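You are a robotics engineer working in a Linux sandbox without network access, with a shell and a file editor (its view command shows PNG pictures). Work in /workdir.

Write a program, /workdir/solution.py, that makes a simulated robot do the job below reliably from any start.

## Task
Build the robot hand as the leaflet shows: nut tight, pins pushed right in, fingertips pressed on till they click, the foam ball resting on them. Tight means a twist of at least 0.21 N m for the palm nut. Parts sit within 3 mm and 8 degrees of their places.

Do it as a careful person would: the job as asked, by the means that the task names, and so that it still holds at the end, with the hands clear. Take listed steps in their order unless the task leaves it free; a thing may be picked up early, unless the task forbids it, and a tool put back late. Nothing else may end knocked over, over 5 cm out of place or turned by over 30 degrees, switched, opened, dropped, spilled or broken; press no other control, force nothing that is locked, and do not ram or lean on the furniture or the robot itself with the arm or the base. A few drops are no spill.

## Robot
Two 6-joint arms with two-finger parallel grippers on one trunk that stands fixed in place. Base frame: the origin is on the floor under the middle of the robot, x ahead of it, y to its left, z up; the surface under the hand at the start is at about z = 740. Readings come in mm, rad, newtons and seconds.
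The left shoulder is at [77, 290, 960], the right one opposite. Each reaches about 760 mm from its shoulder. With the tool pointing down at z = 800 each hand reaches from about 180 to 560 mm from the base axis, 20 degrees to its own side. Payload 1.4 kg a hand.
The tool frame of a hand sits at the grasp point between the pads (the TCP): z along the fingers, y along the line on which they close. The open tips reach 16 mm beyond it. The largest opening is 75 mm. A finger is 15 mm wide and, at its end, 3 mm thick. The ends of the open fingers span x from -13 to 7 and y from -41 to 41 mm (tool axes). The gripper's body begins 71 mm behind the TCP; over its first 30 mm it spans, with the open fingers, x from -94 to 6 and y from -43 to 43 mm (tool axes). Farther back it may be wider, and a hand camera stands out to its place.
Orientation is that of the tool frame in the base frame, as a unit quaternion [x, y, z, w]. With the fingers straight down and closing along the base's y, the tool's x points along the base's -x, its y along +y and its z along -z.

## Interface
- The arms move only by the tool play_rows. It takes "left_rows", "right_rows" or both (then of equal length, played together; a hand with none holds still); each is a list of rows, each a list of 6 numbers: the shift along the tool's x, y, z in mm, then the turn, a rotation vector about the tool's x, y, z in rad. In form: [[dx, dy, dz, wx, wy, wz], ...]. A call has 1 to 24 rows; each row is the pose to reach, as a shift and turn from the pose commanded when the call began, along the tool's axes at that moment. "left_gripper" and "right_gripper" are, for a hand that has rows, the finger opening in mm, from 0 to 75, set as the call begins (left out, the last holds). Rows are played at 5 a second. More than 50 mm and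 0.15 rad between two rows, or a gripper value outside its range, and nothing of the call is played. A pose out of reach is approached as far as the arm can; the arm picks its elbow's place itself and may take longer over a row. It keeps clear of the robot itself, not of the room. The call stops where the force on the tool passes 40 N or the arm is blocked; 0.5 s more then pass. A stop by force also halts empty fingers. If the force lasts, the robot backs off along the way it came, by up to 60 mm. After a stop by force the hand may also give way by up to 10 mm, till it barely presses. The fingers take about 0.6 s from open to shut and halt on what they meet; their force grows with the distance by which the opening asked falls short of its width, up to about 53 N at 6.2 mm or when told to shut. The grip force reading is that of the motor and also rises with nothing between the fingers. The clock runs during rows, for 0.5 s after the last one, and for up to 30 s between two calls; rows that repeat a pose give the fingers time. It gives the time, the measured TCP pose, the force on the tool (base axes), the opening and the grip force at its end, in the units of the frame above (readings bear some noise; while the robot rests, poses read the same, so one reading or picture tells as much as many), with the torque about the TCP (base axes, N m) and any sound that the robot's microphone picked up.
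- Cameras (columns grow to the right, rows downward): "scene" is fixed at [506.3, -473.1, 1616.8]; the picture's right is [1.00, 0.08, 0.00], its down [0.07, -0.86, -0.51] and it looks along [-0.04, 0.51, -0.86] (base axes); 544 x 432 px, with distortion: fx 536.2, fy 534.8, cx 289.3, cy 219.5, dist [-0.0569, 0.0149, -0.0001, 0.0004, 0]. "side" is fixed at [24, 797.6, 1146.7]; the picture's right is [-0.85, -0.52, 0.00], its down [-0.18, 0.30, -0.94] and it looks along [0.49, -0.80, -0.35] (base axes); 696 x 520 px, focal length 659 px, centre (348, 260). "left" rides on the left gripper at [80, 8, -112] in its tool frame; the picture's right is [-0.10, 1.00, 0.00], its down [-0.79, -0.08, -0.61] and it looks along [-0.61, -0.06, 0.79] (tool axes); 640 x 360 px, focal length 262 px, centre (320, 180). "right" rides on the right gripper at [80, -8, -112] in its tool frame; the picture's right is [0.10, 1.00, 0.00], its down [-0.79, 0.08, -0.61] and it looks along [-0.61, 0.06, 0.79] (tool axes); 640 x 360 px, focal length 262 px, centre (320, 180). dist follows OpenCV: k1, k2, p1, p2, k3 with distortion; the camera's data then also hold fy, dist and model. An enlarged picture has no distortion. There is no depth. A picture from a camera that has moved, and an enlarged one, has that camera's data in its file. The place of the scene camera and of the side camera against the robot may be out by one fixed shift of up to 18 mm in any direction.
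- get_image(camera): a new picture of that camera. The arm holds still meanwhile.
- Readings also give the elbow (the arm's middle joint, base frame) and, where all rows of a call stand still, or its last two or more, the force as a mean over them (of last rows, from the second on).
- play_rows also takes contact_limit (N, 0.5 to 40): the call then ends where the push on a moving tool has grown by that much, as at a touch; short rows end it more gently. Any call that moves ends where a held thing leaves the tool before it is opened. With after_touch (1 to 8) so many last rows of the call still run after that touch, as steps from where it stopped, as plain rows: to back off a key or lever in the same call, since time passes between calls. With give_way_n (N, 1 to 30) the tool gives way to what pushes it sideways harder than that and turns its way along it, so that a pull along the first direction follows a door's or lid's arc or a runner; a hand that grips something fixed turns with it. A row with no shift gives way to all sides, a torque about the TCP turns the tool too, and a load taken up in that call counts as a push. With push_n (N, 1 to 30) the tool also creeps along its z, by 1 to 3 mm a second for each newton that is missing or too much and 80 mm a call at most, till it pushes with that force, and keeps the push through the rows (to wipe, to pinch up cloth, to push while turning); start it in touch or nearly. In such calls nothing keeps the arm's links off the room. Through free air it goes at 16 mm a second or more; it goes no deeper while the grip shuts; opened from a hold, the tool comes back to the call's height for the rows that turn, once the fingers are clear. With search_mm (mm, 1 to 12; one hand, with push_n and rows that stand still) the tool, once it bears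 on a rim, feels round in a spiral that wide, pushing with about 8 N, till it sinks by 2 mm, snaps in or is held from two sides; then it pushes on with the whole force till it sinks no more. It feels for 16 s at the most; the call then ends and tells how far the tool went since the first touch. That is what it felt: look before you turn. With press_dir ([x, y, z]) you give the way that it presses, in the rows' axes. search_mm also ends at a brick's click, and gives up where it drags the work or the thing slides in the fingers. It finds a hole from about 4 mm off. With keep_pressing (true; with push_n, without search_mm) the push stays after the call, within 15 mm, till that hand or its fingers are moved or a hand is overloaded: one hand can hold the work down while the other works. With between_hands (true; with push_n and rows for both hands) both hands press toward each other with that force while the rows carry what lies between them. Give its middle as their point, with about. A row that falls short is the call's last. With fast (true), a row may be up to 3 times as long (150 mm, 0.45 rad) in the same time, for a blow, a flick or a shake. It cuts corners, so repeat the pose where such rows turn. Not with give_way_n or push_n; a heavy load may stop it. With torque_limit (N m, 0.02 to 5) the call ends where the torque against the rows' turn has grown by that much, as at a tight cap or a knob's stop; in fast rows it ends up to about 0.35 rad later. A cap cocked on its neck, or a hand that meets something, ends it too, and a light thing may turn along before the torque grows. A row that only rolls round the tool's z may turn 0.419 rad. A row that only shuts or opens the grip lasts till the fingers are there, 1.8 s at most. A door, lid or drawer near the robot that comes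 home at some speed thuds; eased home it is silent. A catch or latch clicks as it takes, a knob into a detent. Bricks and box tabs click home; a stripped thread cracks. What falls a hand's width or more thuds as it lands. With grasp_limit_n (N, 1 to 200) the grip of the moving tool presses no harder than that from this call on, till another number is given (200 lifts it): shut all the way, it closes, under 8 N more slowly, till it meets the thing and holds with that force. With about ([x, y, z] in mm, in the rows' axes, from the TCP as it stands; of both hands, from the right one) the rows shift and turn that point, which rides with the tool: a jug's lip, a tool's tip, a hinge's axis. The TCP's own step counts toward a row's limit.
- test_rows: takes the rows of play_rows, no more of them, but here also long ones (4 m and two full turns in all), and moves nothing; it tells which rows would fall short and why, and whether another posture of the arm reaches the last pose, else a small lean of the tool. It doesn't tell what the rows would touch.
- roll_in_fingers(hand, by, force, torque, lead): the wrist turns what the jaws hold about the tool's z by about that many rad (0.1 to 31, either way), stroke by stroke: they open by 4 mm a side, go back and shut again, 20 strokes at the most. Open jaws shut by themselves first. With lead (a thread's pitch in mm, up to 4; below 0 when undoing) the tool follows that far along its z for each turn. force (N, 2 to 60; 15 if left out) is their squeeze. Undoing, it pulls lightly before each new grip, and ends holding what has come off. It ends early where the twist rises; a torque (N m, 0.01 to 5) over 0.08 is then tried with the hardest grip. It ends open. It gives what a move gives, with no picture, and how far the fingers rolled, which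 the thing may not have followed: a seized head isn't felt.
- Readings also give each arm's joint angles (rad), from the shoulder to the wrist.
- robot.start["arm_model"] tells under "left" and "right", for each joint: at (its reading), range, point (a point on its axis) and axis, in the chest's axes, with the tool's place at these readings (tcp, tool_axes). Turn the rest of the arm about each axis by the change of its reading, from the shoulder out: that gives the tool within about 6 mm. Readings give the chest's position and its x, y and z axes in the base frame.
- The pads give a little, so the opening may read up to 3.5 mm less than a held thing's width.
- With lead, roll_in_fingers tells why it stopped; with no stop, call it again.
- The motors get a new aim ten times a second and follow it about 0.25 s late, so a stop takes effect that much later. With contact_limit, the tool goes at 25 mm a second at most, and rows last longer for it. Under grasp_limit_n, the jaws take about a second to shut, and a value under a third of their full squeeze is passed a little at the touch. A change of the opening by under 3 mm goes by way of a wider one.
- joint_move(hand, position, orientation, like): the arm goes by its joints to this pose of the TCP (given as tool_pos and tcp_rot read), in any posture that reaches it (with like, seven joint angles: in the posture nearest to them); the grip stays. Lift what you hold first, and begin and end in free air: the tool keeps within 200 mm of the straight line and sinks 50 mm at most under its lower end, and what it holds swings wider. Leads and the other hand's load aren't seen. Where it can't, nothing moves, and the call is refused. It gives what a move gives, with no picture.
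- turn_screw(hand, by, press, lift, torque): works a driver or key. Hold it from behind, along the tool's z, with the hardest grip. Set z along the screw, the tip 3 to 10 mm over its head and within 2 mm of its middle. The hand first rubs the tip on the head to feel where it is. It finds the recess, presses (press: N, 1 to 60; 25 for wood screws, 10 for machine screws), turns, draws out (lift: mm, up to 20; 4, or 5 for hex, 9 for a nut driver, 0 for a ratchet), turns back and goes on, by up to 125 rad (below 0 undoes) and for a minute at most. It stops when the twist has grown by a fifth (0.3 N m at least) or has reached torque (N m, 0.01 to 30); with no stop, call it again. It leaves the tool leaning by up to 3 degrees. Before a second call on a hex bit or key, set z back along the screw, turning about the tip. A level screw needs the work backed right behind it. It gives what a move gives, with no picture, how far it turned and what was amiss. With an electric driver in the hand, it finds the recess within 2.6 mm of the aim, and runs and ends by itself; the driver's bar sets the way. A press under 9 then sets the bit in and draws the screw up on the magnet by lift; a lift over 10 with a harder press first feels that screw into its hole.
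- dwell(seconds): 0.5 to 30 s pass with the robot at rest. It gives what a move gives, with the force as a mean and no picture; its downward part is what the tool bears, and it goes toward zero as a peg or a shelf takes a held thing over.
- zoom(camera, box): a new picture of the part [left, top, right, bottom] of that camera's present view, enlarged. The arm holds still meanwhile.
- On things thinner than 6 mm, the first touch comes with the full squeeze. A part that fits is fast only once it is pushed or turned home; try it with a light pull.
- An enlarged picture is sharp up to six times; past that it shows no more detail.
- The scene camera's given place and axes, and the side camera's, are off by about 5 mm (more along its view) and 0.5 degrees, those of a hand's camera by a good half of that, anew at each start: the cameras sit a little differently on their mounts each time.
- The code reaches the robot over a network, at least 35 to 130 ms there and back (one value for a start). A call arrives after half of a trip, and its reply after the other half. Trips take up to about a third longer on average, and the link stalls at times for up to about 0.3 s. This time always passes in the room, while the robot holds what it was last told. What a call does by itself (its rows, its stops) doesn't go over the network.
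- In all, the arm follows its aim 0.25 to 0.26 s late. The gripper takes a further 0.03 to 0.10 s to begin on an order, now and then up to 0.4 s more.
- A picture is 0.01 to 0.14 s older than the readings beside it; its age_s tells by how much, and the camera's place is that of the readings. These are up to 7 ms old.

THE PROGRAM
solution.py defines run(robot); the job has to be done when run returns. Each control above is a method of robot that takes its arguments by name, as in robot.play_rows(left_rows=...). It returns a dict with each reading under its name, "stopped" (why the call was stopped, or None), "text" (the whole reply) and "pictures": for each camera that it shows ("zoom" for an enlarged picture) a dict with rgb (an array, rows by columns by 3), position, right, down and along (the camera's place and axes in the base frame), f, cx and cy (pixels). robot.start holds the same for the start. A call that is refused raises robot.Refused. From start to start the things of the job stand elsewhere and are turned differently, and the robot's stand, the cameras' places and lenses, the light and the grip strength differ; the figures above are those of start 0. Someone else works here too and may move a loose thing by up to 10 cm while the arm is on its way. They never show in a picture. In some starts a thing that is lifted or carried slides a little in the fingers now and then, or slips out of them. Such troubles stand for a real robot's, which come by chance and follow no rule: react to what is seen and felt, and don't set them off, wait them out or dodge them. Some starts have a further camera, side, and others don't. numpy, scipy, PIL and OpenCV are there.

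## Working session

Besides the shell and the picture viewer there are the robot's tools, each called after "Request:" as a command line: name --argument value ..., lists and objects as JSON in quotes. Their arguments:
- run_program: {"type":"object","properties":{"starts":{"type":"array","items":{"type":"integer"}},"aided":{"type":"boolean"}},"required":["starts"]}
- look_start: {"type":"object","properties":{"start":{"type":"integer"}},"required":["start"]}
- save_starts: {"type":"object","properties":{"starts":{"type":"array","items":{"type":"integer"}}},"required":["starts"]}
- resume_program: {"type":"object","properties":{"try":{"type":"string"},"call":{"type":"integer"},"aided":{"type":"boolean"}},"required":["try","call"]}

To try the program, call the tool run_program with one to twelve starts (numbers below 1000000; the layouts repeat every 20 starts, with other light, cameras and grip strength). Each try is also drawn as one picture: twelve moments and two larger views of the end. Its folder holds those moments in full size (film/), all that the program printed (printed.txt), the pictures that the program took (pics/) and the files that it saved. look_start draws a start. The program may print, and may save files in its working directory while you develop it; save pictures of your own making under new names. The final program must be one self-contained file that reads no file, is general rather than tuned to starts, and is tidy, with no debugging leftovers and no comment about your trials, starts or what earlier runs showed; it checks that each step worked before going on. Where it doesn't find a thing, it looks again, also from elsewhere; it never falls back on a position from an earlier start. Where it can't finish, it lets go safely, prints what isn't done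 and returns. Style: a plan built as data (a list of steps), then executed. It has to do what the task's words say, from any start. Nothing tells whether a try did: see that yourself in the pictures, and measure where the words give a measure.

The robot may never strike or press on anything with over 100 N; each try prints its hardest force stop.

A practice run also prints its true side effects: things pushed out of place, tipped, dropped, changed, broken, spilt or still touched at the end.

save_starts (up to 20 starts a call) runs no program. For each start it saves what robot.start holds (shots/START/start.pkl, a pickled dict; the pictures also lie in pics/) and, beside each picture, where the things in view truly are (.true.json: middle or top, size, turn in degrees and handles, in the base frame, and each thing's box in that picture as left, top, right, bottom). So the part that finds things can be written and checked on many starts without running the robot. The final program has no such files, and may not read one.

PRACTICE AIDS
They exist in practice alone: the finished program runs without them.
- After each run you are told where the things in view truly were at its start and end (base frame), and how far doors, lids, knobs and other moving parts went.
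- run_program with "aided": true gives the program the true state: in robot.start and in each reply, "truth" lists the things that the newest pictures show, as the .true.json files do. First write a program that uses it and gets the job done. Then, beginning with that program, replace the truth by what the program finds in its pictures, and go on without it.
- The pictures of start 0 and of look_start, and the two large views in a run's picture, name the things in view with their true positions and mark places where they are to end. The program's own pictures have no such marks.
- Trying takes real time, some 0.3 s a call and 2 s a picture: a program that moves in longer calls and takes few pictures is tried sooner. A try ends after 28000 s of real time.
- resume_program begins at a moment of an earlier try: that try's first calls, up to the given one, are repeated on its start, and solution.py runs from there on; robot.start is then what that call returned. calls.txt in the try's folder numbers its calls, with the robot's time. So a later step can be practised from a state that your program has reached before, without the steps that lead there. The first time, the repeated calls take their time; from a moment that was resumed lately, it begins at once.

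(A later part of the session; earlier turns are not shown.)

```bash
cd /workdir && wc -l src/*.py && cat src/g_reach.py
```

```text
   165 src/a_geometry.py
   143 src/b_shapes.py
   210 src/c_parts.py
   232 src/d_fit.py
   208 src/e_arm.py
    72 src/f_find.py
   170 src/g_reach.py
   162 src/h_bench.py
   459 src/i_work.py
   278 src/j_plan.py
  2099 total


# ---------------------------------------------------------------- reach, room and routes

FAR = 30.0
BOARD = np.array([80, 0, -15])


def room(arm, shape, T, cloud):
    """The free space, up to FAR, between a cloud of balls and the arm with this shape at its tool."""
    local, points = carry(inv(T), cloud[:, :3]), shape.points()
    pad = FAR + cloud[:, 3:]
    near = ((local > points.min(0) - pad) & (local < points.max(0) + pad)).all(1)
    free = (shape.distance(local[near]) - cloud[near, 3]).min() if near.any() else FAR
    high = cloud[cloud[:, 2] > TABLE + 90]
    links = arm.chain.links(arm.rough_joints(T))
    elbow, knuckle = (carry(links[j], arm.chain.points[j]) for j in (2, 3))
    along = np.clip((high[:, :3] - knuckle) @ unit(elbow - knuckle), 0, arm.chain.fore)
    beside = np.linalg.norm(high[:, :3] - knuckle - np.outer(along, unit(elbow - knuckle)), axis=1) - high[:, 3]
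    above = carry(T, points[points[:, 2] < -40])[:, 2].min() - TABLE
    read = carry(links[-1] @ arm.chain.tool, points) - arm.chain.points[0] - BOARD
    before = np.maximum(read[:, 0], read[:, 2]).min() - 15
    return min(FAR, free, above, before, beside.min(initial=np.inf) - 45)


@dataclass
class Hold:
    """An arm that has a part, at one of its like poses, in a grasp."""
    arm: Arm
    grasp: Grasp
    T: np.ndarray
    opening: float
    hover: float
    cost: float


def efforts(ways, poses, out):
    """How awkward each (arm, grasp) is with a part at each pose, coming and going along out."""
    table = []
    for arm, grasp in ways:
        tools = poses @ grasp.tool
        q = arm.rough_joints(tools)
        above = (tools[..., 2, :3] @ WRIST.points().T).min(-1) + tools[..., 2, 3] > TABLE + 2
        tools[..., :3, 3] += out
        slack = np.minimum(arm.chain.slack(q), arm.slack(tools))
        bend = ((q - (arm.chain.low + arm.chain.high) / 2)[..., 4:] ** 2) @ (0.2, 0.03)
        square = np.abs((tools[..., :3, 1] * unit(out)).sum(-1)) < 0.2
        cost = grasp.cost / 2 + 8 * np.maximum(0.25 - slack, 0) ** 2 + bend
        table.append(np.where((square | grasp.skew) & above & (slack > 0.03), cost, np.inf))
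    return np.array(table)


class Site:
    """The holds on a part at any of some poses, for each (arm, grasp)."""

    def __init__(self, ways, poses, out, cloud):
        self.ways, self.poses, self.out, self.cloud = ways, poses, out, cloud
        self.efforts, self.known = efforts(ways, poses, out), {}

    def best(self, way):
        """The best hold of a way that leaves room, or None."""
        if way not in self.known:
            self.known[way] = None
            for k in np.argsort(self.efforts[way])[:48]:
                if self.efforts[way, k] < self.cost(way):
                    self._try(way, k)
        return self.known[way]

    def cost(self, way):
        return self.best(way).cost if self.best(way) else np.inf

    def choice(self):
        return self.best(min(range(len(self.ways)), key=self.cost))

    def _try(self, way, k):
        arm, grasp = self.ways[way]
        for play, penalty in ((20, 0), (9, 0.15)):
            shape, free = gripper(grasp.width + play).add(jaws(grasp.width)), FAR
            for share in (0, 0.25, 0.55, 1):
                if free > 1:
                    free = min(free, room(arm, shape, shift(*self.out * share) @ self.poses[k] @ grasp.tool, self.cloud))
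            cost = self.efforts[way, k] + penalty + 0.03 * max(7 - free, 0) ** 2
            if free > 1 and cost < self.cost(way):
                self.known[way] = Hold(arm, grasp, self.poses[k], grasp.width + play, self.out[2], cost)
            if free > 5:
                break


def transfer(source, target):
    """The least cost of taking a part from one site to another in one grasp, and the two holds."""
    bounds = source.efforts.min(1) + target.efforts.min(1)
    found = np.inf, None, None
    for way in np.argsort(bounds):
        if bounds[way] < found[0] and source.best(way) and source.cost(way) + target.cost(way) < found[0]:
            found = source.cost(way) + target.cost(way), source.best(way), target.best(way)
    return found


def toll(poses, *ends):
    """The cost of carrying a part between each pose and the ends."""
    return sum(0.001 * np.linalg.norm((poses - T)[..., :2, 3], axis=-1) for T in ends)


def relay(source, target, stops):
    """The like for a way over one of the stops, where the grasp or the arm changes; gives the first leg."""
    between = efforts(source.ways, stops, source.out).min(2)
    bounds = sum((between.T + [site.cost(way) for way in range(len(site.ways))]).min(1) for site in (source, target))
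    ends = source.poses[0], target.poses[0]
    tolls = toll(stops[:, 0], *ends) - toll(*ends)
    found, bounds = (np.inf, None, None), bounds + tolls
    for tries, k in enumerate(np.argsort(bounds)[:60]):
        if bounds[k] + 0.02 * tries >= found[0]:
            break
        stop = Site(source.ways, stops[k], source.out, source.cloud)
        first, take, leave = transfer(source, stop)
        found = min(found, (first + transfer(stop, target)[0] + tolls[k], take, leave), key=lambda leg: leg[0])
    return found


def paced(arm, stops, step):
    """Rows of joint angles through the stops, gentle at both ends."""
    fine = np.vstack([np.linspace(a, b, 8, endpoint=False) for a, b in zip(stops, stops[1:])] + [stops[-1]])
    poses = [arm.chain.forward(q) for q in fine]
    marks = np.cumsum([0] + [max(np.divide(gap(a, b), (step, 0.14))) + 1e-6 for a, b in zip(poses, poses[1:])])
    speeds = np.r_[0.4, 0.8, np.ones(max(0, int(marks[-1] - 1.5))), 0.8, 0.4, 0.1]
    wanted = np.cumsum(speeds) / speeds.sum() * marks[-1]
    return np.array([np.interp(wanted, marks, angles) for angles in fine.T]).T


def route(arm, goal, shape, cloud):
    """A path of joint angles to goal that keeps clear: straight, or higher and nearer to the arm's foot.

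    A held part is kept low over the table for as long as there is room.
    """
    ends = [arm.goal, goal]
    end_room = [room(arm, shape, T, cloud) for T in ends]

    def raised(T, rise, draw):
        inward = np.r_[unit(arm.chain.foot - T[:2, 3]), 0]
        moved = shift(*inward * min(draw, max(np.linalg.norm(arm.chain.foot - T[:2, 3]) - 250, 0)) + EZ * rise) @ T
        leaning = spun(moved, moved[:3, 3], np.cross(EZ, inward), range(0, 70, 4))
        return next((M for M in leaning if arm.slack(M) > min(0, arm.slack(T) - 0.01)), T)

    def shortfall(T):
        wanted = min(20, *(free - 1.5 + 0.1 * gap(T, end)[0] for free, end in zip(end_room, ends)))
        return max(0.0, wanted - room(arm, shape, T, cloud))

    def ways():
        back, top = (ends[0] - goal)[:3, 3], max(T[2, 3] for T in ends)
        for rise, short in product((0, 30), (100, 150)):
            if arm.held and back[2] + rise < -30 and np.linalg.norm(back[:2]) > short:
                beside = shift(*unit(back[:2]) * short) @ goal
                yield raised(ends[0], rise, 0), raised(beside, back[2] + rise, 0), raised(beside, rise, 0)
        for rise, draw in sorted(product((0, 40, 80, 130, 190), (0, -60, 70, 150)), key=lambda d: np.abs(d).sum()):
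            sides = [[raised(T, share * (top + rise - T[2, 3]), drawn) for share, drawn in ((0.7, 0), (1, draw))] for T in ends]
            yield *sides[0], *sides[1][::-1]

    tried = []
    for between in ways():
        if arm.slack(np.array(between)).min() < min(0, arm.slack(np.array(ends)).min() - 0.01):
            continue
        stops = [arm.joints(T) for T in (ends[0], *between, goal)]
        lack = max(shortfall(arm.true(q)) for q in paced(arm, stops, 18.0))
        tried.append((lack, stops))
        if lack == 0:
            break
    lack, stops = min(tried, key=lambda pair: pair[0])
    if lack > 14:
        raise Setback(f"no clear way for the {arm.side} arm")
    return paced(arm, stops, arm.held.kind.pace if arm.held else 36.0)
```

```bash
cd /workdir && cat src/h_bench.py src/j_plan.py
```

```text
# ---------------------------------------------------------------- what lies on the table

GOOD, FOUND = 0.45, 0.33


@dataclass(eq=False)
class Part:
    kind: Kind
    T: np.ndarray
    built: bool = False

    @property
    def centre(self):
        return carry(self.T, self.kind.middle)

    @property
    def rest(self):
        return self.kind.rest(self.T)


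def joined(parts):
    """One shape of several parts, in the frame of the first."""
    shape = Shape()
    for part in parts:
        shape.add(part.kind.shape, inv(parts[0].T) @ part.T)
    return shape


def balls(centres, radius):
    return np.c_[centres, np.full(len(centres), float(radius))]


def inland(mask):
    """How far each cell lies inside a mask."""
    return CELL * cv2.distanceTransform(np.uint8(mask), cv2.DIST_L2, 5)


def largest(mask):
    labels = cv2.connectedComponents(np.uint8(mask))[1]
    return mask & (labels == np.bincount(labels[mask], minlength=1).argmax())


class Bench:
    """Keeps the places of the parts, of the free table and of the things round them."""

    def __init__(self, arms):
        self.parts, self.margin = [], np.zeros(GRID.shape[:2])
        feet = np.array([arm.chain.points[0] for arm in arms])
        self.board = feet.mean(0) + BOARD
        board = self.board + corners((-80, -30), np.arange(-380, 381, 20), (-30, -85))
        self.fixtures = np.vstack([balls(board, 30), *(balls(feet + EZ * rise, 56) for rise in (10, 60, 110))])

    def sort(self, kind, built=False):
        return [p for p in self.parts if p.kind is kind and p.built == built]

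    def missing(self, kind):
        return kind.count - sum(p.kind is kind for p in self.parts)

    @property
    def base(self):
        return self.sort(BASE, built=True)[0]

    @property
    def built(self):
        return [p for p in self.parts if p.built]

    @property
    def body(self):
        """The wrist base and the parts that sit on it without play."""
        return [p for kind in (BASE, MOTOR, PLATE, NUT, PIN) for p in self.sort(kind, built=True)]

    def extent(self):
        """The middle and the radius of what is built."""
        top = joined([self.base, *self.built]).points()[:, 2].max()
        return carry(self.base.T, EZ * 0.45 * top), np.hypot(55, 0.45 * top)

    def move(self, part, T):
        """Gives a part a new pose; what is built together moves together."""
        change = from_row(to_row(T @ inv(part.T)))
        for other in self.built if part.built else [part]:
            other.T = change @ other.T

    def cloud(self, *without):
        skins = [balls(carry(p.T, p.kind.skin), 0 if p.built else 2) for p in self.parts if p not in without]
        return np.vstack([self.fixtures, *skins])

    def screens(self, view, centre, radius, *without):
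        """The shapes of the parts that may stand before a ball of this radius."""
        sight = unit(view.T[:3, 3] - centre)
        found = []
        for part in self.parts:
            apart = part.centre - centre - max((part.centre - centre) @ sight, 0) * sight
            if np.linalg.norm(apart) < radius + part.kind.radius:
                found += holders(part.kind, part.T)
                if part not in without:
                    found.append(Shape().add(part.kind.shape, part.T, 1.5 if part.kind is FINGER and part.built else 0))
        return found

    def measure(self, arm, view, parts, prior, reach=2.5, guesses=None):
        """Fits some parts as one body to a view from a hand; gives the pose of the first."""
        if parts[0].kind is FINGER:
            view = view.only((view.colours == BLUE) | shadow(view, TIP.shape, prior.T @ PEG @ shift(z=-5)))
        shape = joined(parts)
        points = carry(prior.T, shape.points())
        radius = np.linalg.norm(points - points.mean(0), axis=1).max()
        screens = [*self.screens(view, points.mean(0), radius, *parts), Shape().add(jaws(arm.width), arm.T)]
        fits = [refine(view, shape, prior, screens)]
        if reach > 2.5:
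            grain = 0.5 + radius / 100
            starts = slide(view, shape, guesses or [prior.T], screens, reach, grain, level=parts[0] is not arm.held)
            fits += [refine(view, shape, prior, screens, start, 3 * grain) for start in starts[:2 + len(starts) // 8]]
        return max(fits, key=lambda fit: fit.merit - 0.05 * gap(fit.T, prior.T)[0])

    def discover(self, view, kinds, tumbled=False):
        """Looks all over a view for the parts that are missing; tells whether all are found."""
        for part in self.parts:
            view.colours[shadow(view, part.kind.shape, part.T, 3)] = KNOWN
        for kind in kinds:
            while self.missing(kind):
                screens = [Shape().add(p.kind.shape, p.T) for p in self.parts if p.kind.radius > 24]
                fit = find(view, kind, kind.rests if tumbled else kind.rests[:1], screens)
                if fit.score < FOUND:
                    break
                view.colours[shadow(view, kind.shape, fit.T, 1)] = KNOWN
                part = Part(kind, fit.T, kind is BASE)
                if all(np.linalg.norm(p.centre - part.centre) > 15 for p in self.sort(kind)):
                    self.parts.append(part)
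        return not any(map(self.missing, kinds))

    def rediscover(self, view):
        """Looks all over a view for what is built."""
        whole = replace(BASE, shape=joined([self.base, *(p for p in self.built if p.kind is not BASE)]), fold=1, gloss=0.25)
        fit = find(view, whole, whole.rests)
        if fit.score > FOUND:
            self.move(self.base, fit.T)
        return fit.score > FOUND

    def chart(self, view):
        """Maps the free table, the leaflet that leans back on it and the yellow bin."""
        for part in self.parts:
            view.colours[shadow(view, part.kind.shape, part.T, 4)] = DARK if part.kind in (FINGER, BALL) else GREEN

        def patches(colour, size):
            cells = np.uint8(from_above(view, view.colours == colour, TABLE) > 0.5)
            cells = cv2.morphologyEx(cells, cv2.MORPH_CLOSE, np.ones((size, size)))
            return cv2.morphologyEx(cells, cv2.MORPH_OPEN, np.ones((size + 4, size + 4))) > 0

        free = largest(patches(GREEN, 3))
        top = cv2.fillConvexPoly(np.uint8(free), cv2.convexHull(cv2.findNonZero(np.uint8(free))), 1)
        covered = (inland(top) > 15) & ~free & (np.linalg.norm(GRID, axis=2) > 520)
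        leaflet = largest(patches(LIGHT, 9) & covered) * np.minimum(1.9 * inland(~free), 340)
        columns = np.dstack([GRID, np.maximum(leaflet, patches(BRASS, 9) * 130)])[::4, ::4].reshape(-1, 3)
        stacks = [(x, y, TABLE + z) for x, y, high in columns for z in np.arange(high, max(high - 50, 0), -14)]
        self.fixtures = np.vstack([self.fixtures, balls(np.reshape(stacks, (-1, 3)), 7)])
        self.margin = inland(free)

    def free_places(self, radius, cloud):
        """Places on the table with this much room round them."""
        places = GRID[::7, ::7][self.margin[::7, ::7] > radius]
        return places[(cdist(places, cloud[::3, :2]) - cloud[::3, 3]).min(1) > radius]


# ---------------------------------------------------------------- where to build

ROUND = [turn(EZ * k * THIRD) for k in range(3)]
CUP, DECK, PALM, CRADLE = shift(23, 0, 30), shift(z=72), shift(z=8), shift(z=106.5)
SOCKET, EYELET = shift(53, 0, 7.2), shift(53, -15.4, 21) @ QUARTER @ FLAT


def site_costs(handler, places, yaws):
    """How awkward the job is with the wrist base at each place and yaw, and which parts are in the way there."""
    bench, arms = handler.bench, handler.arms
    decks = np.array([standing(*place, yaw) @ DECK for place in places for yaw in yaws])
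    hand = np.vstack([PLATE.skin, *(carry(third @ SOCKET, FINGER.skin) for third in ROUND)])
    hull = gripper(40).skin(16)

    def seating(options, seat, out):
        homes, cramped = np.array([decks @ third @ seat for third in ROUND]), []
        for grasp in options:
            shape, tools = gripper(grasp.width + 9), (grasp.tool, shift(*out) @ grasp.tool)
            points = np.vstack([carry(T, hull) for T in tools])
            points = points[carry(homes[0, 0], points)[:, 2] < bench.board[2] + 5]
            rear = (homes[:, :len(yaws), 0, :3] @ points.T).min(2, initial=0)
            cramped.append((homes[..., 0, 3] + np.tile(rear, len(places)) < bench.board[0] + 22)
                           | any(shape.distance(carry(inv(seat @ T), hand)).min() < 2 for T in tools))
        table = efforts(list(product(arms, options)), homes, homes[..., :3, :3] @ out)
        return np.where(cramped * len(arms), np.inf, table)

    def picking(part):
        radius, height = (72, 115) if part.kind in (MOTOR, PLATE, NUT) else (84, 200)
        source = handler.source(part)
        table = np.full((len(source.ways), len(places)), np.inf)
        for way, k in np.argwhere(source.efforts < 1):
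            if k % 3 == 0 or part.kind.fold < 24:
                points = carry(source.poses[k] @ source.ways[way][1].tool, hull)
                clear = cdist(places, points[points[:, 2] < TABLE + height, :2]).min(1) > radius
                table[way, clear] = np.minimum(table[way, clear], max(source.efforts[way, k], source.cost(way)))
        table[:, cdist(places, carry(part.T, part.kind.skin)[:, :2]).min(1) < 76] = np.inf
        return table

    sockets = seating(FINGER.grasps, SOCKET, 54 * EZ)
    fingers = np.array([(np.repeat(picking(f), len(yaws), 1)[:, None] + sockets).min(0) for f in bench.sort(FINGER)])
    hops = (sockets[:, :, None] + sockets[:, None]).min(0)
    fingers = np.minimum(fingers, (fingers[:, :, None] + hops).min(1) + DETOUR)
    costs = np.min([fingers[order, range(3)].sum(0) for order in permutations(range(3))], axis=0)
    costs += seating(PIN.grasps, EYELET, 58 * EZ).min(0).sum(0)
    costs += np.minimum(seating(CLAMPS, EYELET, FINGER.hover * EX).min(0), 3).sum(0) / 2
    strokes = efforts([(arm, NUT.grasps[0]) for arm in arms], decks[::len(yaws), None] @ PALM @ NUT.turns, (NUT.hover + 20) * EZ)
    sweep = np.isfinite(strokes).sum(2).max(0)
    blocked = {p: np.isinf(picking(p).min(0)) for p in bench.parts if p.kind not in (BASE, FINGER)}
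    extra = np.where(sweep > 8, 0.15 * np.maximum(15 - sweep, 0), np.inf) + 0.2 * sum(blocked.values())
    return costs.reshape(len(places), -1) + extra[:, None], blocked


# ---------------------------------------------------------------- the job

@dataclass(eq=False)
class Step:
    """An action of the Builder. Most concern a named part of a kind, which has its seat on a named host."""
    text: str
    action: callable
    name: str = None
    kind: Kind = None
    host: str = None
    seat: np.ndarray = None


class Builder(Handler):
    ATTEMPTS = 7

    def __init__(self, robot, plan):
        super().__init__(robot)
        self.plan, self.todo, self.named = plan, list(plan), {}

    def home(self, step):
        return self.named[step.host].T @ step.seat

    def wake(self, step):
        for arm in self.arms:
            arm.find_camera()
        view = self.overview()
        fit = find(view, BASE, BASE.rests, height=12)
        if fit.score > FOUND:
            self.scene = view.T = shift(z=TABLE - fit.T[2, 3]) @ view.T
        self.bench.discover(view, KINDS)
        self.bench.chart(view)

    def take_bearings(self, step):
        self.muster([BASE])
        base = self.named[BASE.name] = self.bench.base
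        base.T = standing(*base.centre[:2], heading(base.T[:3, 0]))
        for arm in sorted(self.arms, key=lambda a: a not in self.out):
            self.calibrate(arm)

    def count_parts(self, step):
        self.muster(KINDS)

    def set_base(self, step):
        """Stands the wrist base where both arms can work all round it, and clears that place first."""
        self.muster(KINDS)
        bench, base = self.bench, self.bench.base
        places = GRID[::7, ::7][bench.margin[::7, ::7] > 78]
        places = np.vstack([base.T[:2, 3], places[(places[:, 0] > 300) & (np.linalg.norm(places, axis=1) < 600)]])
        yaws = heading(base.T[:3, 0]) + np.arange(0, THIRD, 10 * DEG)
        costs, blocked = site_costs(self, places, yaws)
        costs += 0.001 * np.linalg.norm(places - places[0], axis=1)[:, None]
        costs[0, 0] -= 0.4
        place, yaw = np.unravel_index(costs.argmin(), costs.shape)
        site = standing(*places[place], yaws[yaw])
        for part in (p for p in blocked if blocked[p][place]):
            self.put_aside(part, balls(carry(site, Shape().round((82, 0), (82, 190)).skin(12)), 2))
        if place or yaw:
            self.put_down(self.fetch(base, lambda _: Site(self.ways(BASE.grasps), site @ BASE.turns, EZ * BASE.hover, bench.cloud(base))))

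    def target(self, step, part, rest=None):
        home, kind, ways = self.home(step), step.kind, self.ways((rest or part.rest).grasps)
        return Site(ways, home @ kind.turns, home[:3, 2] * (kind.depth + 30), self.bench.cloud(part))

    def cost(self, step, part):
        return transfer(self.source(part), self.target(step, part))[0]

    def detour(self, step, part, stop):
        """The cost if a finger is first stood in the socket of a later step and gripped anew there."""
        if step.kind is not FINGER or stop is step:
            return np.inf
        return self.cost(stop, part) + transfer(*(self.target(s, part, UPRIGHT) for s in (stop, step)))[0] + DETOUR

    def alike(self, step):
        return [s for s in self.todo if s.kind is step.kind and s.action is step.action]

    def allot(self, steps):
        """The least cost of doing like steps with the loose parts, and the part for the first of them."""
        self.muster([steps[0].kind])
        parts = self.bench.sort(steps[0].kind)
        costs = np.array([[min(self.cost(s, p), self.detour(s, p, steps[-1]), 9) for s in steps] for p in parts])
        costs[:, 0] = [-99 if gap(p.T, self.home(steps[0]))[0] < 20 else 1.01 * cost for p, cost in zip(parts, costs[:, 0])]
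        total, order = min((costs[order, range(len(steps))].sum(), order) for order in permutations(range(len(parts))))
        return total, parts[order[0]]

    def number_sockets(self, step):
        """Lets that socket come last which serves best as a stop for the other fingers."""
        steps, plate = [s for s in self.todo if s.kind is FINGER], self.named[PLATE.name]
        plate.T = plate.T @ ROUND[np.argmin([self.allot(steps[k:] + steps[:k])[0] for k in range(3)])]

    def mount_finger(self, step):
        """Mounts a finger, by way of a free socket if no one grasp serves."""
        if step.name not in self.named:
            part = self.allot(self.alike(step))[1]
            stop = min(self.alike(step), key=partial(self.detour, step, part))
            if self.detour(step, part, stop) < self.cost(step, part):
                self.mount(stop, part)
                self.named.pop(stop.name).built = False
            self.mount(step, part)
        else:
            self.mount(step)

    def mount(self, step, part=None):
        """Puts a part in its seat, and looks whether it is there."""
        if step.name not in self.named:
            part = part or self.allot(self.alike(step))[1]
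            self.stand_up(part)
            hold = self.fetch(part, partial(self.target, step))
            self.insert(hold, self.named[step.host], step.seat)
            arm = hold.arm
            part.T, part.built, arm.held, self.named[step.name] = arm.T @ arm.grip.T, True, None, part
            arm.back_off()
        if step.kind is not TIP and self.offset(step) > step.kind.stages[-1][1] + 1:
            self.named.pop(step.name).built = False
            raise Setback(f"the {step.name} is not in its seat")

    def offset(self, step):
        part = self.named[step.name]
        return self.inspect((self.out or self.arms)[0], part, nearest_like(part.kind, self.home(step), part.T))

    def tighten(self, step):
        nut = self.named[step.name]
        source = self.source(nut, NUT.grasps[:1])
        ways = [way for way in range(len(source.ways)) if source.best(way)]
        if not ways:
            raise Setback("no hand gets at the nut")
        hold = source.best(max(ways, key=lambda way: np.isfinite(source.efforts[way]).sum()))
        self.reach_for(nut, replace(hold, opening=36))
        self.screw(hold.arm, nut, max((inv(self.home(step)) @ nut.T)[2, 3], 0))
        hold.arm.retreat = shift(z=hold.hover) @ hold.arm.T
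        hold.arm.back_off()
        if self.offset(step) > 1.5:
            raise Setback("the nut is not down on the plate")

    def clamp(self, step):
        """Squeezes a pin right in, with one jaw on its head and one behind its socket."""
        pin = self.named[step.name]
        hold = Site(self.ways(CLAMPS), self.home(step)[None], EZ * FINGER.hover, self.bench.cloud(pin)).choice()
        if hold:
            self.reach_for(pin, replace(hold, opening=75))
            hold.arm.set_jaws(0)
            beyond = hold.arm.width + 1 - hold.grasp.width
            hold.arm.back_off()
            if abs(beyond) < 0.7:
                pin.T = nearest_like(PIN, self.home(step), pin.T)
                return
        if self.offset(step) > 1:
            raise Setback(f"the {step.name} is not right in")

    def withdraw(self, step):
        for arm in self.arms:
            self.park(arm)

    def recover(self, setback):
        """Gets the hands clear and empty, and looks for what has gone astray."""
        for arm in self.arms:
            if arm.held and arm.width < 4:
                setback, arm.held = Astray("dropped", arm.held), None
                setback.part.T = arm.T
            arm.back_off()
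        if isinstance(setback, Astray) and setback.part.built:
            if len(self.bench.built) == 1:
                self.todo[:] = [s for s in self.plan if s in self.todo or s.kind is BASE]
            self.search(self.bench.rediscover, setback.part.centre if all(a.sightings for a in self.arms) else None)
        elif isinstance(setback, Astray):
            self.bench.parts = [p for p in self.bench.parts if p is not setback.part]
            self.muster([setback.part.kind], setback.part.centre)
        elif self.way:
            self.shunned.append(self.way)
        for arm in self.arms:
            if arm.held:
                self.put_back(arm)

    def work(self):
        """Does the steps in turn, each again after a setback; gives the last setback if one cannot be done."""
        setback, failed = None, []
        while self.todo and failed.count(self.todo[0]) < self.ATTEMPTS:
            try:
                if setback:
                    self.recover(setback)
                self.todo[0].action(self, self.todo[0])
                self.todo, self.shunned, setback = self.todo[1:], [], None
            except (Setback, self.robot.Refused) as error:
                print(f"{self.todo[0].text}: {error}")
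                setback, failed = error, [*failed, self.todo[0]]
        return setback


def make_plan():
    def mounting(name, kind, host, seat, action=Builder.mount):
        return Step(f"put the {name} on the {host}", action, name, kind, host, seat)

    thirds = list(zip(("first", "second", "third"), ROUND))
    nut = mounting(NUT.name, NUT, PLATE.name, PALM)
    pins = [mounting(f"{nth} pin", PIN, PLATE.name, third @ EYELET) for nth, third in thirds]
    return [
        Step("look over the table", Builder.wake),
        Step("take the arms' bearings", Builder.take_bearings),
        Step("count the parts", Builder.count_parts),
        Step("stand the wrist base within reach", Builder.set_base, kind=BASE),
        Step("take the arms' bearings there", Builder.take_bearings, kind=BASE),
        *(mounting(f"{nth} motor", MOTOR, BASE.name, third @ CUP) for nth, third in thirds),
        mounting(PLATE.name, PLATE, BASE.name, DECK),
        nut,
        replace(nut, text="tighten the palm nut", action=Builder.tighten),
        Step("number the sockets", Builder.number_sockets),
        *(mounting(f"{nth} finger", FINGER, PLATE.name, third @ SOCKET, Builder.mount_finger) for nth, third in thirds),
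        *(s for pin in pins for s in (pin, replace(pin, text=f"push the {pin.name} right in", action=Builder.clamp))),
        *(mounting(f"{nth} fingertip", TIP, f"{nth} finger", PEG) for nth, _ in thirds),
        mounting(BALL.name, BALL, PLATE.name, CRADLE),
        Step("take the hands away", Builder.withdraw),
    ]


def run(robot):
    builder = Builder(robot, make_plan())
    setback = builder.work()
    if builder.todo:
        for action in (builder.recover, builder.withdraw):
            with suppress(Setback, robot.Refused):
                action(setback)
        print("Not done: " + "; ".join(step.text for step in builder.todo))
    else:
        print("The hand is built.")
```

```bash
cd /workdir && cat src/i_work.py
```

```text
# ---------------------------------------------------------------- getting about and looking

LOOKS = ((0, 0, 0), (0, 85, 0), (30, 50, 25), (40, 0, 0), (30, -50, -25), (0, -85, 0), (-25, 0, 0))
LOOKOUTS = ((330, 100), (330, 400), (550, 400), (550, 100))


def folded(arm, degrees):
    """The tool's pose with the arm drawn in and swung to its own side."""
    swung = standing(*arm.chain.foot, np.sign(arm.chain.foot[1]) * degrees * DEG, TABLE + 290)
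    return swung @ shift(240) @ turn(-EY * 25 * DEG) @ DOWN


class Scout:
    """Takes the arms through free air, one at a time, and finds things with the cameras."""

    def __init__(self, robot):
        self.robot, self.arms = robot, [Arm(robot, side) for side in ("left", "right")]
        self.bench, self.out = Bench(self.arms), list(self.arms)
        self.scene = camera_pose(robot.start["pictures"]["scene"])

    def travel(self, arm, T, opening=None):
        for other in self.arms:
            if other is not arm:
                self.park(other)
        self.out = [arm]
        self.fly(arm, T, opening)

    def fly(self, arm, T, opening=None):
        shape = gripper(max(arm.width, opening or 0))
        if arm.held:
            shape.add(arm.held.kind.shape, arm.grip.T)
        arm.sweep(route(arm, T, shape, self.bench.cloud(arm.held)), None if arm.held else opening)
        if arm.held:
            arm.held.T = arm.T @ arm.grip.T

    def park(self, arm):
        if arm in self.out:
            self.fly(arm, folded(arm, 80))
            self.out.remove(arm)

    def viewpoint(self, arm, centre, distance, pitch=0, roll=0, lean=0):
        """A pose from which the hand's camera sees a point past the jaws, leaning more if it is far."""
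        cloud, sight = self.bench.cloud(arm.held), unit((0, -0.34, 1))
        for more in range(14):
            T = turn(EZ * heading(centre[:2] - arm.chain.foot)) @ turn(-EY * (pitch + 4 * more) * DEG)
            T = T @ turn(EX * lean * DEG) @ DOWN @ turn(EZ * roll * DEG)
            T = shift(*centre) @ T @ shift(*-carry(arm.camera, sight * (distance + 8 * more)))
            if arm.slack(T) > 0.03 and room(arm, gripper(75), T, cloud) >= FAR:
                return T
        return None

    def overview(self):
        """The scene camera's view, with the arms out of its way."""
        view = View(self.robot.start["pictures"]["scene"], self.scene)
        for arm in (a for a in self.arms if not a.held):
            self.park(arm)
        for arm in self.arms:
            wrist = view.project(carry(arm.T, arm.chain.wrist))
            if not self.out and np.linalg.norm(np.subtract(*view.on_level([wrist, view.centre], TABLE))) < 600:
                self.travel(arm, folded(arm, -80))
        return View(mosaic(self.robot, "scene", 3), self.scene)

    def glances(self, stations):
        """Wide views from the hands, over each (arm, place) that can be reached."""
        for arm, place in stations:
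            T = self.viewpoint(arm, np.r_[place[:2], TABLE], 400 if arm.held else 340)
            if T is not None:
                with suppress(Setback):
                    self.travel(arm, T, 75)
                    arm.calm()
                    view = View(mosaic(self.robot, arm.side, 2), arm.T @ arm.camera)
                    view.colours[shadow(view, jaws(arm.width), arm.T, 2)] = KNOWN
                    yield view

    def search(self, found, near=None):
        """Looks near a place, then from the scene camera, then from all round, till found(view) holds."""
        close = [(arm, near) for arm in self.out if near is not None]
        around = [(arm, (x, y * np.sign(arm.chain.foot[1]))) for arm in [a for a in self.arms if a.held] or self.arms
                  for x, y in LOOKOUTS]
        return any(map(found, self.glances(close))) or found(self.overview()) or any(map(found, self.glances(around)))

    def muster(self, kinds, near=None):
        """Makes sure that the places of all parts of these kinds are known."""
        if any(map(self.bench.missing, kinds)) and not self.search(lambda v: self.bench.discover(v, kinds, True), near):
            raise Setback("not to be found: " + ", ".join(k.name for k in kinds if self.bench.missing(k)))

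    def calibrate(self, arm):
        """Learns an arm's errors by looking at the wrist base from several sides."""
        base = self.bench.base
        arm.earlier, arm.sightings = arm.sightings or arm.earlier, []
        for distance, look in product((230, 300), LOOKS):
            known = len(arm.sightings + arm.earlier)
            T = self.viewpoint(arm, base.centre, distance + 50 * (known < 2), *look)
            if T is None or distance > 230 and len(arm.sightings) > 5:
                continue
            with suppress(Setback):
                self.travel(arm, T, 75)
                reach = (60, 40, 25)[min(known, 2)]
                view = arm.look(base.centre, 60 + reach)
                eye = view.T[:3, 3]
                for seen in slide(view, BASE.shape, [base.T], reach=reach, grain=2):
                    T = shift(*eye) @ swing(base.centre - eye, carry(seen, BASE.middle) - eye) @ shift(*-eye) @ base.T
                    fit = Fit(T, doubt(T, T, 15, 6))
                    fit = self.bench.measure(arm, view, [base], fit, 10, spun(T, T[:3, 3], T[:3, 2], (0, 4, -4, 8, -8)))
                    for _ in range(2):
                        fit = self.bench.measure(arm, view, [base], Fit(fit.T, doubt(T, T, 15, 6)))
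                    if fit.score > GOOD:
                        arm.learn(base.T @ inv(fit.T) @ arm.T)
        if len(arm.sightings) < 3:
            arm.sightings = []
            raise Astray(f"the {arm.side} hand does not see the wrist base", base)

    def locate(self, arm, reach):
        """Measures what is built, from where the hand is, and gives the view."""
        bench, (centre, radius) = self.bench, self.bench.extent()
        view = arm.look(centre, radius + reach)
        level = standing(*centre[:2], heading(bench.base.T[:3, 0]))
        prior = Fit(level, doubt(level, shift(*centre), (reach / 2, reach / 2, 2), (0.5, 0.5, reach / 3)))
        guesses = spun(level, centre, EZ, np.linspace(-reach / 2, reach / 2, 5))
        fit = bench.measure(arm, view, bench.body, prior, reach, guesses)
        if fit.length > 20 and fit.score < GOOD - 0.05:
            if reach < 20:
                return self.locate(arm, 20)
            raise Astray("the hand that is being built is not where it was", bench.base)
        bench.move(bench.base, fit.T)
        return view

    def sight(self, arm, part, known=None):
        """Measures a loose part where it rests, afresh or adding to an earlier fit."""
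        level = shift(*part.centre)
        view = arm.look(part.centre, part.kind.radius + (6 if known else 22))
        if known:
            fit = self.bench.measure(arm, view, [part], Fit(part.T, known.doubt + doubt(part.T, level, 0.5, 0.3)), 4)
        else:
            prior = Fit(part.T, doubt(part.T, level, (15, 15, 3), (1, 1, 10)))
            fit = self.bench.measure(arm, view, [part], prior, 22, spun(part.T, part.centre, EZ, (0, 5, -5)))
        if fit.score < GOOD:
            if known:
                return self.sight(arm, part)
            raise Astray(f"the {part.kind.name} is not where it was", part)
        part.T = fit.T
        return fit

    def inspect(self, arm, part, home):
        """Looks from where it shows best how far a part that was built in stands from home."""
        bench, kind = self.bench, part.kind
        centre, radius = bench.extent()

        def telling(T):
            view = View(arm.lens, T @ arm.camera)
            screens = [*bench.screens(view, part.centre, kind.radius, part), Shape().add(jaws(75), T)]
            return np.sum(Trace(view, kind.shape, home, screens).slopes(home)[:, 2] ** 2)

        poses = [self.viewpoint(arm, centre, 140 + 1.3 * radius, *look) for look in LOOKS]
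        for T in sorted((T for T in poses if T is not None), key=telling)[:-4:-1]:
            self.travel(arm, T, 75)
            seat, part.built = inv(bench.base.T) @ home, False
            try:
                view = self.locate(arm, 20)
            finally:
                part.T = home = bench.base.T @ seat
                part.built = True
            starts = [home @ shift(z=height) for height in np.arange(0, kind.depth + 3, 2)]
            fits = [bench.measure(arm, view, [part], Fit(T, doubt(T, T, (0.5, 0.5, 1.5), 2))) for T in starts]
            fit = max(fits, key=lambda f: f.score)
            if fit.score > GOOD:
                part.T = fit.T
                return (inv(home) @ fit.T)[2, 3]
        return np.inf


# ---------------------------------------------------------------- handling parts

DETOUR = 0.8
THREAD, PITCH, TIGHT = 8.0, 1.25, 0.3


def nearest_like(kind, T, near):
    """Of the poses of a part that look like T, the one that is turned least from near."""
    spin = heading((inv(T) @ near)[:3, 0])
    return T @ turn(EZ * (spin if kind.fold >= 6 else spin - wrap(spin, 2 * np.pi / kind.fold)))


class Handler(Scout):
    """Picks parts up, puts them down and puts them in their seats."""

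    def __init__(self, robot):
        super().__init__(robot)
        self.way, self.shunned = None, []

    def ways(self, options):
        """Each (arm, grasp); those that went wrong in this step are liked less."""
        return [(arm, replace(grasp, cost=grasp.cost + 0.6 * sum(a is arm and g.tool is grasp.tool for a, g in self.shunned)))
                for arm, grasp in product(self.arms, options)]

    def source(self, part, options=None):
        return Site(self.ways(options or part.rest.grasps), part.T @ part.kind.turns, EZ * part.kind.hover, self.bench.cloud(part))

    def unblock(self, part):
        """Gives the holds on a part, after putting aside a neighbour that leaves no room for any."""
        source = self.source(part)
        if np.isinf(source.efforts).all() and part.rest is not UPRIGHT:
            self.draw_in(part)
        if source.choice() is None:
            for other in (p for p in self.bench.parts if p is not part and not p.built and p.kind is not FINGER):
                hold = Site(source.ways, source.poses, source.out, self.bench.cloud(part, other)).choice()
                if hold and self.source(other).choice():
                    self.put_aside(other, balls(carry(hold.T @ hold.grasp.tool, gripper(hold.opening).skin(12)), 2))
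                    return self.source(part)
        return source

    def draw_in(self, part):
        """Drags a part that lies beyond any grasp nearer, under the tip of the shut jaws."""
        arm = min(self.arms, key=lambda a: np.linalg.norm(part.centre[:2] - a.chain.foot))
        height = np.percentile(carry(part.T, part.kind.skin)[:, 2], 93)
        top = standing(*part.centre[:2], heading(part.centre[:2] - arm.chain.foot), height) @ shift(9, 0, 4)
        tool = top @ turn(-EZ * 14 * DEG) @ turn(-EY * 68 * DEG) @ DOWN @ QUARTER @ shift(z=-JAW_TIP)
        self.reach_for(part, Hold(arm, Grasp(inv(part.T) @ tool, 0, 0), part.T, 0, 40, 0))
        arm.glide(arm.goal, rows=4, load=wrench(-EZ * 2))
        arm.glide(shift(*-70 * top[:3, 0]) @ arm.goal, 3)
        arm.retreat = shift(z=40) @ arm.goal
        raise Astray(f"the {part.kind.name} had to be drawn within reach", part)

    def stops(self, part, rest, cloud):
        """Poses in which a part could be put down, most of them nearby, each with its like poses."""
        kind, places = part.kind, self.bench.free_places(part.kind.radius + 22, cloud)
        places = places[np.argsort(np.linalg.norm(places - part.centre[:2], axis=1))]
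        places = np.vstack([places[:40], places[40:800:9]])
        if not len(places):
            raise Setback(f"no room to put the {kind.name} down")
        return np.array([T @ kind.turns for place in places for T in kind.resting(rest, place, 30 * DEG)])

    def reach_for(self, part, hold):
        """Brings the open jaws round a part, measuring it on the way down."""
        arm, grasp = self.way = hold.arm, hold.grasp
        tool, fit = inv(part.T) @ hold.T @ grasp.tool, None
        self.travel(arm, shift(z=hold.hover) @ part.T @ tool, hold.opening)
        arm.retreat, arm.clear = arm.goal, hold.opening
        for height in (18, 0):
            if part.built and part.kind is not BASE:
                self.locate(arm, 6)
            else:
                fit = self.sight(arm, part, fit)
            arm.settle(shift(z=height) @ part.T @ tool, 3 if height else 1.2)
        arm.retreat = shift(z=hold.hover) @ arm.goal
        return tool

    def pick(self, part, hold):
        part.T = hold.T
        arm, tool = hold.arm, self.reach_for(part, hold)
        arm.set_jaws(0, part.kind.squeeze)
        if abs(arm.width + 1 - hold.grasp.width) > 3.5:
            raise Setback(f"the jaws missed the {part.kind.name}")
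        grip = inv(arm.T) @ part.T
        pinch = carry(grip @ tool, (0, 0, 9))
        grip = shift(pinch[0], 0, pinch[2]) @ swing((grip @ tool)[:3, 1], EY) @ shift(*-pinch) @ grip
        start, weight = arm.T[2, 3], wrench(EZ * part.kind.weight)
        if part.kind is BASE:
            arm.glide(arm.goal, rows=4, load=0.7 * weight)
            arm.load, arm.retreat = weight, None
        else:
            for rise in (16, 12, 8):
                if arm.T[2, 3] < start + 6:
                    arm.glide(shift(z=rise) @ arm.goal, 6, load=weight)
            if arm.T[2, 3] < start + 6:
                raise Setback(f"the {part.kind.name} does not come up")
        arm.held, arm.origin = part, replace(hold, T=part.T)
        arm.grip = Fit(grip, doubt(grip, shift(z=9), (0.7, 0.4, 0.7), 1))
        arm.back_off()

    def put_down(self, hold):
        arm = hold.arm
        self.travel(arm, shift(z=hold.hover) @ hold.T @ inv(arm.grip.T))
        self.check_grip(arm)
        tool, arm.retreat, arm.clear = hold.T @ inv(arm.grip.T), arm.goal, hold.opening
        arm.settle(shift(z=8) @ tool, 2)
        arm.glide(shift(z=-3) @ tool, 2.5, load=NO_LOAD)
        arm.held.T, arm.held = shift(*(arm.T - tool)[:2, 3]) @ hold.T, None
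        arm.back_off()

    def spare(self, ways, rest, reserved, part):
        """The holds on a part at the places that are free and not reserved."""
        cloud = np.vstack([self.bench.cloud(part), *reserved])
        site = Site(ways, self.stops(part, rest, cloud).reshape(-1, 4, 4), EZ * part.kind.hover, cloud)
        site.efforts += toll(site.poses, part.T)
        return site

    def put_aside(self, part, *reserved, rest=None):
        self.put_down(self.fetch(part, partial(self.spare, self.ways(part.rest.grasps), rest or part.rest, reserved)))

    def put_back(self, arm):
        """Frees a hand: a finger that stood goes back where it stood, anything else on the table."""
        part = arm.held
        rest = part.kind.rest(arm.origin.T)
        if rest is UPRIGHT:
            self.insert(arm.origin)
            part.T, arm.held = arm.origin.T, None
            return arm.back_off()
        hold = self.spare([(arm, arm.origin.grasp)], rest, (), part).choice()
        if not hold:
            raise Setback(f"no way to put the {part.kind.name} down")
        self.put_down(hold)

    def stand_up(self, part):
        """Turns a part that has fallen back into its usual rest, a quarter turn at a time."""
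        rests = part.kind.rests
        while part.rest is not rests[0] and rests[0] is not UPRIGHT:
            self.put_aside(part, rest=rests[rests.index(part.rest) - 1])

    def fetch(self, part, target):
        """Picks a part up in a grasp that suits target(part), if need be by way of a stop on the table."""
        for _ in range(4):
            source, seat = self.unblock(part), target(part)
            cost, take, leave = transfer(source, seat)
            if cost > 1.5 and part.rest is not UPRIGHT:
                detour, first, stop = relay(source, seat, self.stops(part, part.rest, source.cloud))
                if detour + DETOUR < cost:
                    self.pick(part, first)
                    self.put_down(stop)
                    continue
            if take:
                self.pick(part, take)
                return leave
        raise Setback(f"no grasp takes the {part.kind.name} to its place")

    def check_grip(self, arm, far=True):
        """Measures how the part sits between the jaws; it may have slid or turned there."""
        part = arm.held
        view = arm.look(carry(arm.T @ arm.grip.T, part.kind.middle), part.kind.radius + 8)
        part.T = arm.T @ arm.grip.T

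        def measured(shifts, turns, *search):
            prior = Fit(part.T, arm.grip.doubt + doubt(arm.grip.T, shift(z=9), (shifts, 0.3, shifts), (0.5, turns, 0.5)))
            return self.bench.measure(arm, view, [part], prior, *search)

        best = measured(0.7, 1.5)
        if best.length < 20:
            return
        sight = unit(part.centre - view.T[:3, 3])
        for span, margin in ((4, 1.08), (10, 1.25))[:1 + (far and best.score < GOOD)]:
            turned = spun(part.T, carry(arm.T, 9 * EZ), arm.T[:3, 1], np.linspace(-2.4 * span, 2.4 * span, 7))
            guesses = [shift(*sight * span * k) @ T for k in (0, 0.8, -0.8) for T in turned]
            slid = measured(0.7 * span, 1.3 * span, 2 * span, guesses)
            best = slid if slid.merit > best.merit * margin else best
        if best.score < GOOD - 0.1:
            raise Setback(f"the {part.kind.name} does not sit right in the jaws")
        part.T, arm.grip = best.T, Fit(inv(arm.T) @ best.T, best.doubt)

    def aim(self, arm, host, seat):
        """Measures the held part and its seat from close by; gives the part's pose at home."""
        self.check_grip(arm)
        part = arm.held
        mouth = carry(host.T @ seat @ shift(z=part.kind.depth / 2), part.kind.middle * (part.kind is not FINGER))
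        view = arm.look(mouth, min(part.kind.radius + 25, 50))
        prior = Fit(host.T, doubt(host.T, shift(*mouth), 0.7, 0.3))
        if host.kind is FINGER:
            prior.doubt += doubt(host.T, host.T @ shift(z=14), 0.2, (1, 2, 0.5))
            fit = self.bench.measure(arm, view, [host], prior, 7)
        else:
            fit = self.bench.measure(arm, view, [host, *(p for p in self.bench.body if p is not host)], prior)
        if fit.score < GOOD - 0.05:
            self.locate(arm, 6)
            fit.T = host.T
        return nearest_like(part.kind, fit.T @ seat, part.T)

    def press(self, arm, tool, out, aim, least):
        """Pushes the held part on by one stage, feeling round if it catches; tells whether it got there."""
        goal, across = shift(*out * aim) @ tool, swing(EZ, out)
        arm.glide(goal, 2, load=NO_LOAD)
        spiral = circle(1, 0, np.arange(20)) * 3.5 * np.sin(np.linspace(0, np.pi, 20))[:, None]
        for push, offsets in product(arm.held.kind.pushes, (np.zeros((2, 3)), spiral)):
            arm.follow([shift(*offset) @ goal for offset in carry(across, offsets)], wrench(-out * push))
            beside, short = np.split((arm.T - tool)[:3, 3] @ across[:3, :3], [2])
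            if short < least:
                return np.linalg.norm(beside) < 5
        return False

    def push_home(self, arm, tool, home):
        """The last push. Tells whether the part is seen at home or, if it is a fingertip, heard to snap on."""
        part, out = arm.held, home[:3, 2]
        if part.kind is TIP:
            for push in (6, 9, 12, 15, 18):
                arm.glide(tool, rows=2, load=wrench(-out * push))
                if "snap" in arm.heard or "click" in arm.heard:
                    arm.glide(tool, rows=2, load=wrench(-out * (push + 3)))
                    return True
            return False
        arm.glide(tool, rows=2, load=wrench(-out * part.kind.pushes[-1]))
        self.check_grip(arm, far=False)
        return (inv(home) @ part.T)[2, 3] < part.kind.sinks and angle_between(part.T[:3, 2], out) < 10 * DEG

    def insert(self, hold, host=None, seat=None):
        """Brings the held part before its seat on a host, or to the hold's own pose, and pushes it in gently."""
        arm, part, home = hold.arm, hold.arm.held, hold.T
        kind = part.kind
        self.travel(arm, home @ shift(z=kind.depth + 30) @ inv(arm.grip.T))
        arm.retreat, arm.clear, arm.heard = arm.goal, hold.opening, ""
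        for nudge in np.multiply(kind.nudge, (0, 1, -1, 2, -2)):
            self.check_grip(arm)
            if host:
                self.locate(arm, 6)
                home = nearest_like(kind, host.T @ seat, part.T)
                arm.settle(home @ shift(z=kind.depth + 13) @ inv(arm.grip.T), 1.5, 8)
                home = self.aim(arm, host, seat)
            out = home[:3, 2]
            tool = shift(*nudge * unit(np.cross(arm.T[:3, 1], out))) @ home @ inv(arm.grip.T)
            arm.settle(shift(*out * (kind.depth + 4)) @ tool, 0.8, 4)
            inside = all(self.press(arm, tool, out, *stage) for stage in kind.stages)
            if (inside or gap(arm.T, tool)[0] < kind.sinks) and self.push_home(arm, tool, home):
                break
            arm.glide(shift(*out * (kind.depth + 25)) @ tool, 4, load=arm.burden())
            caught = (arm.T - tool)[:3, 3] @ out < kind.depth - 1
            if caught:
                break
        else:
            raise Setback(f"the {kind.name} does not go in")
        arm.retreat = tool @ shift(z=-50) if hold.grasp.skew else shift(*out * (kind.depth + 30)) @ tool

    def screw(self, arm, nut, height):
        """Turns the nut down, stroke by stroke, till it takes a twist of TIGHT more than running free."""
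        axis, tool = shift(*nut.T[:3, 3]), shift(z=-height) @ arm.goal

        def at(angle, rise):
            return shift(z=rise) @ axis @ turn(EZ * angle) @ inv(axis) @ tool

        def twist():
            return arm.reply[f"{arm.side}_torque"][2]

        def end(way, angle=0.0):
            while arm.slack(at(angle + way, 4)) > 0.08 and room(arm, gripper(36), at(angle + way, 0), cloud) > 12:
                angle += way
            return angle

        cloud, idle = self.bench.cloud(*self.bench.built), []
        first, last = end(8 * DEG), end(-8 * DEG)
        for _ in range(int(1.6 * THREAD / PITCH * 2 * np.pi / max(first - last, 1)) + 2):
            middle = (first + last) / 2
            angle = heading((arm.T @ inv(at(middle, 0)))[:3, 0]) + middle
            arm.follow([at(a, height + 0.5) for a in np.linspace(angle, first, int(abs(first - angle) / 0.14) + 2)])
            arm.settle(arm.goal, 1.5)
            arm.set_jaws(0)
            stroke = np.linspace(first, last, int((first - last) / 0.14) + 2)
            heights = np.maximum(height - (first - stroke) * PITCH / (2 * np.pi), 0)
            arm.follow([at(a, h) for a, h in zip(stroke, heights)], wrench(-EZ * 2), torque_limit=0.2)
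            height, free = heights[-1], np.median(idle or [0.05])
            if arm.reply["stopped"] or twist() > free + 0.1:
                for _ in range(12):
                    if twist() > free + TIGHT:
                        return
                    further = axis @ turn(-EZ * 3 * DEG) @ inv(axis) @ arm.goal
                    if arm.slack(further) > 0.02:
                        arm.follow([further] * 2)
            else:
                idle.append(twist())
            arm.follow([arm.T], NO_LOAD)
            arm.set_jaws(36)
        raise Setback("the nut does not get tight")
```

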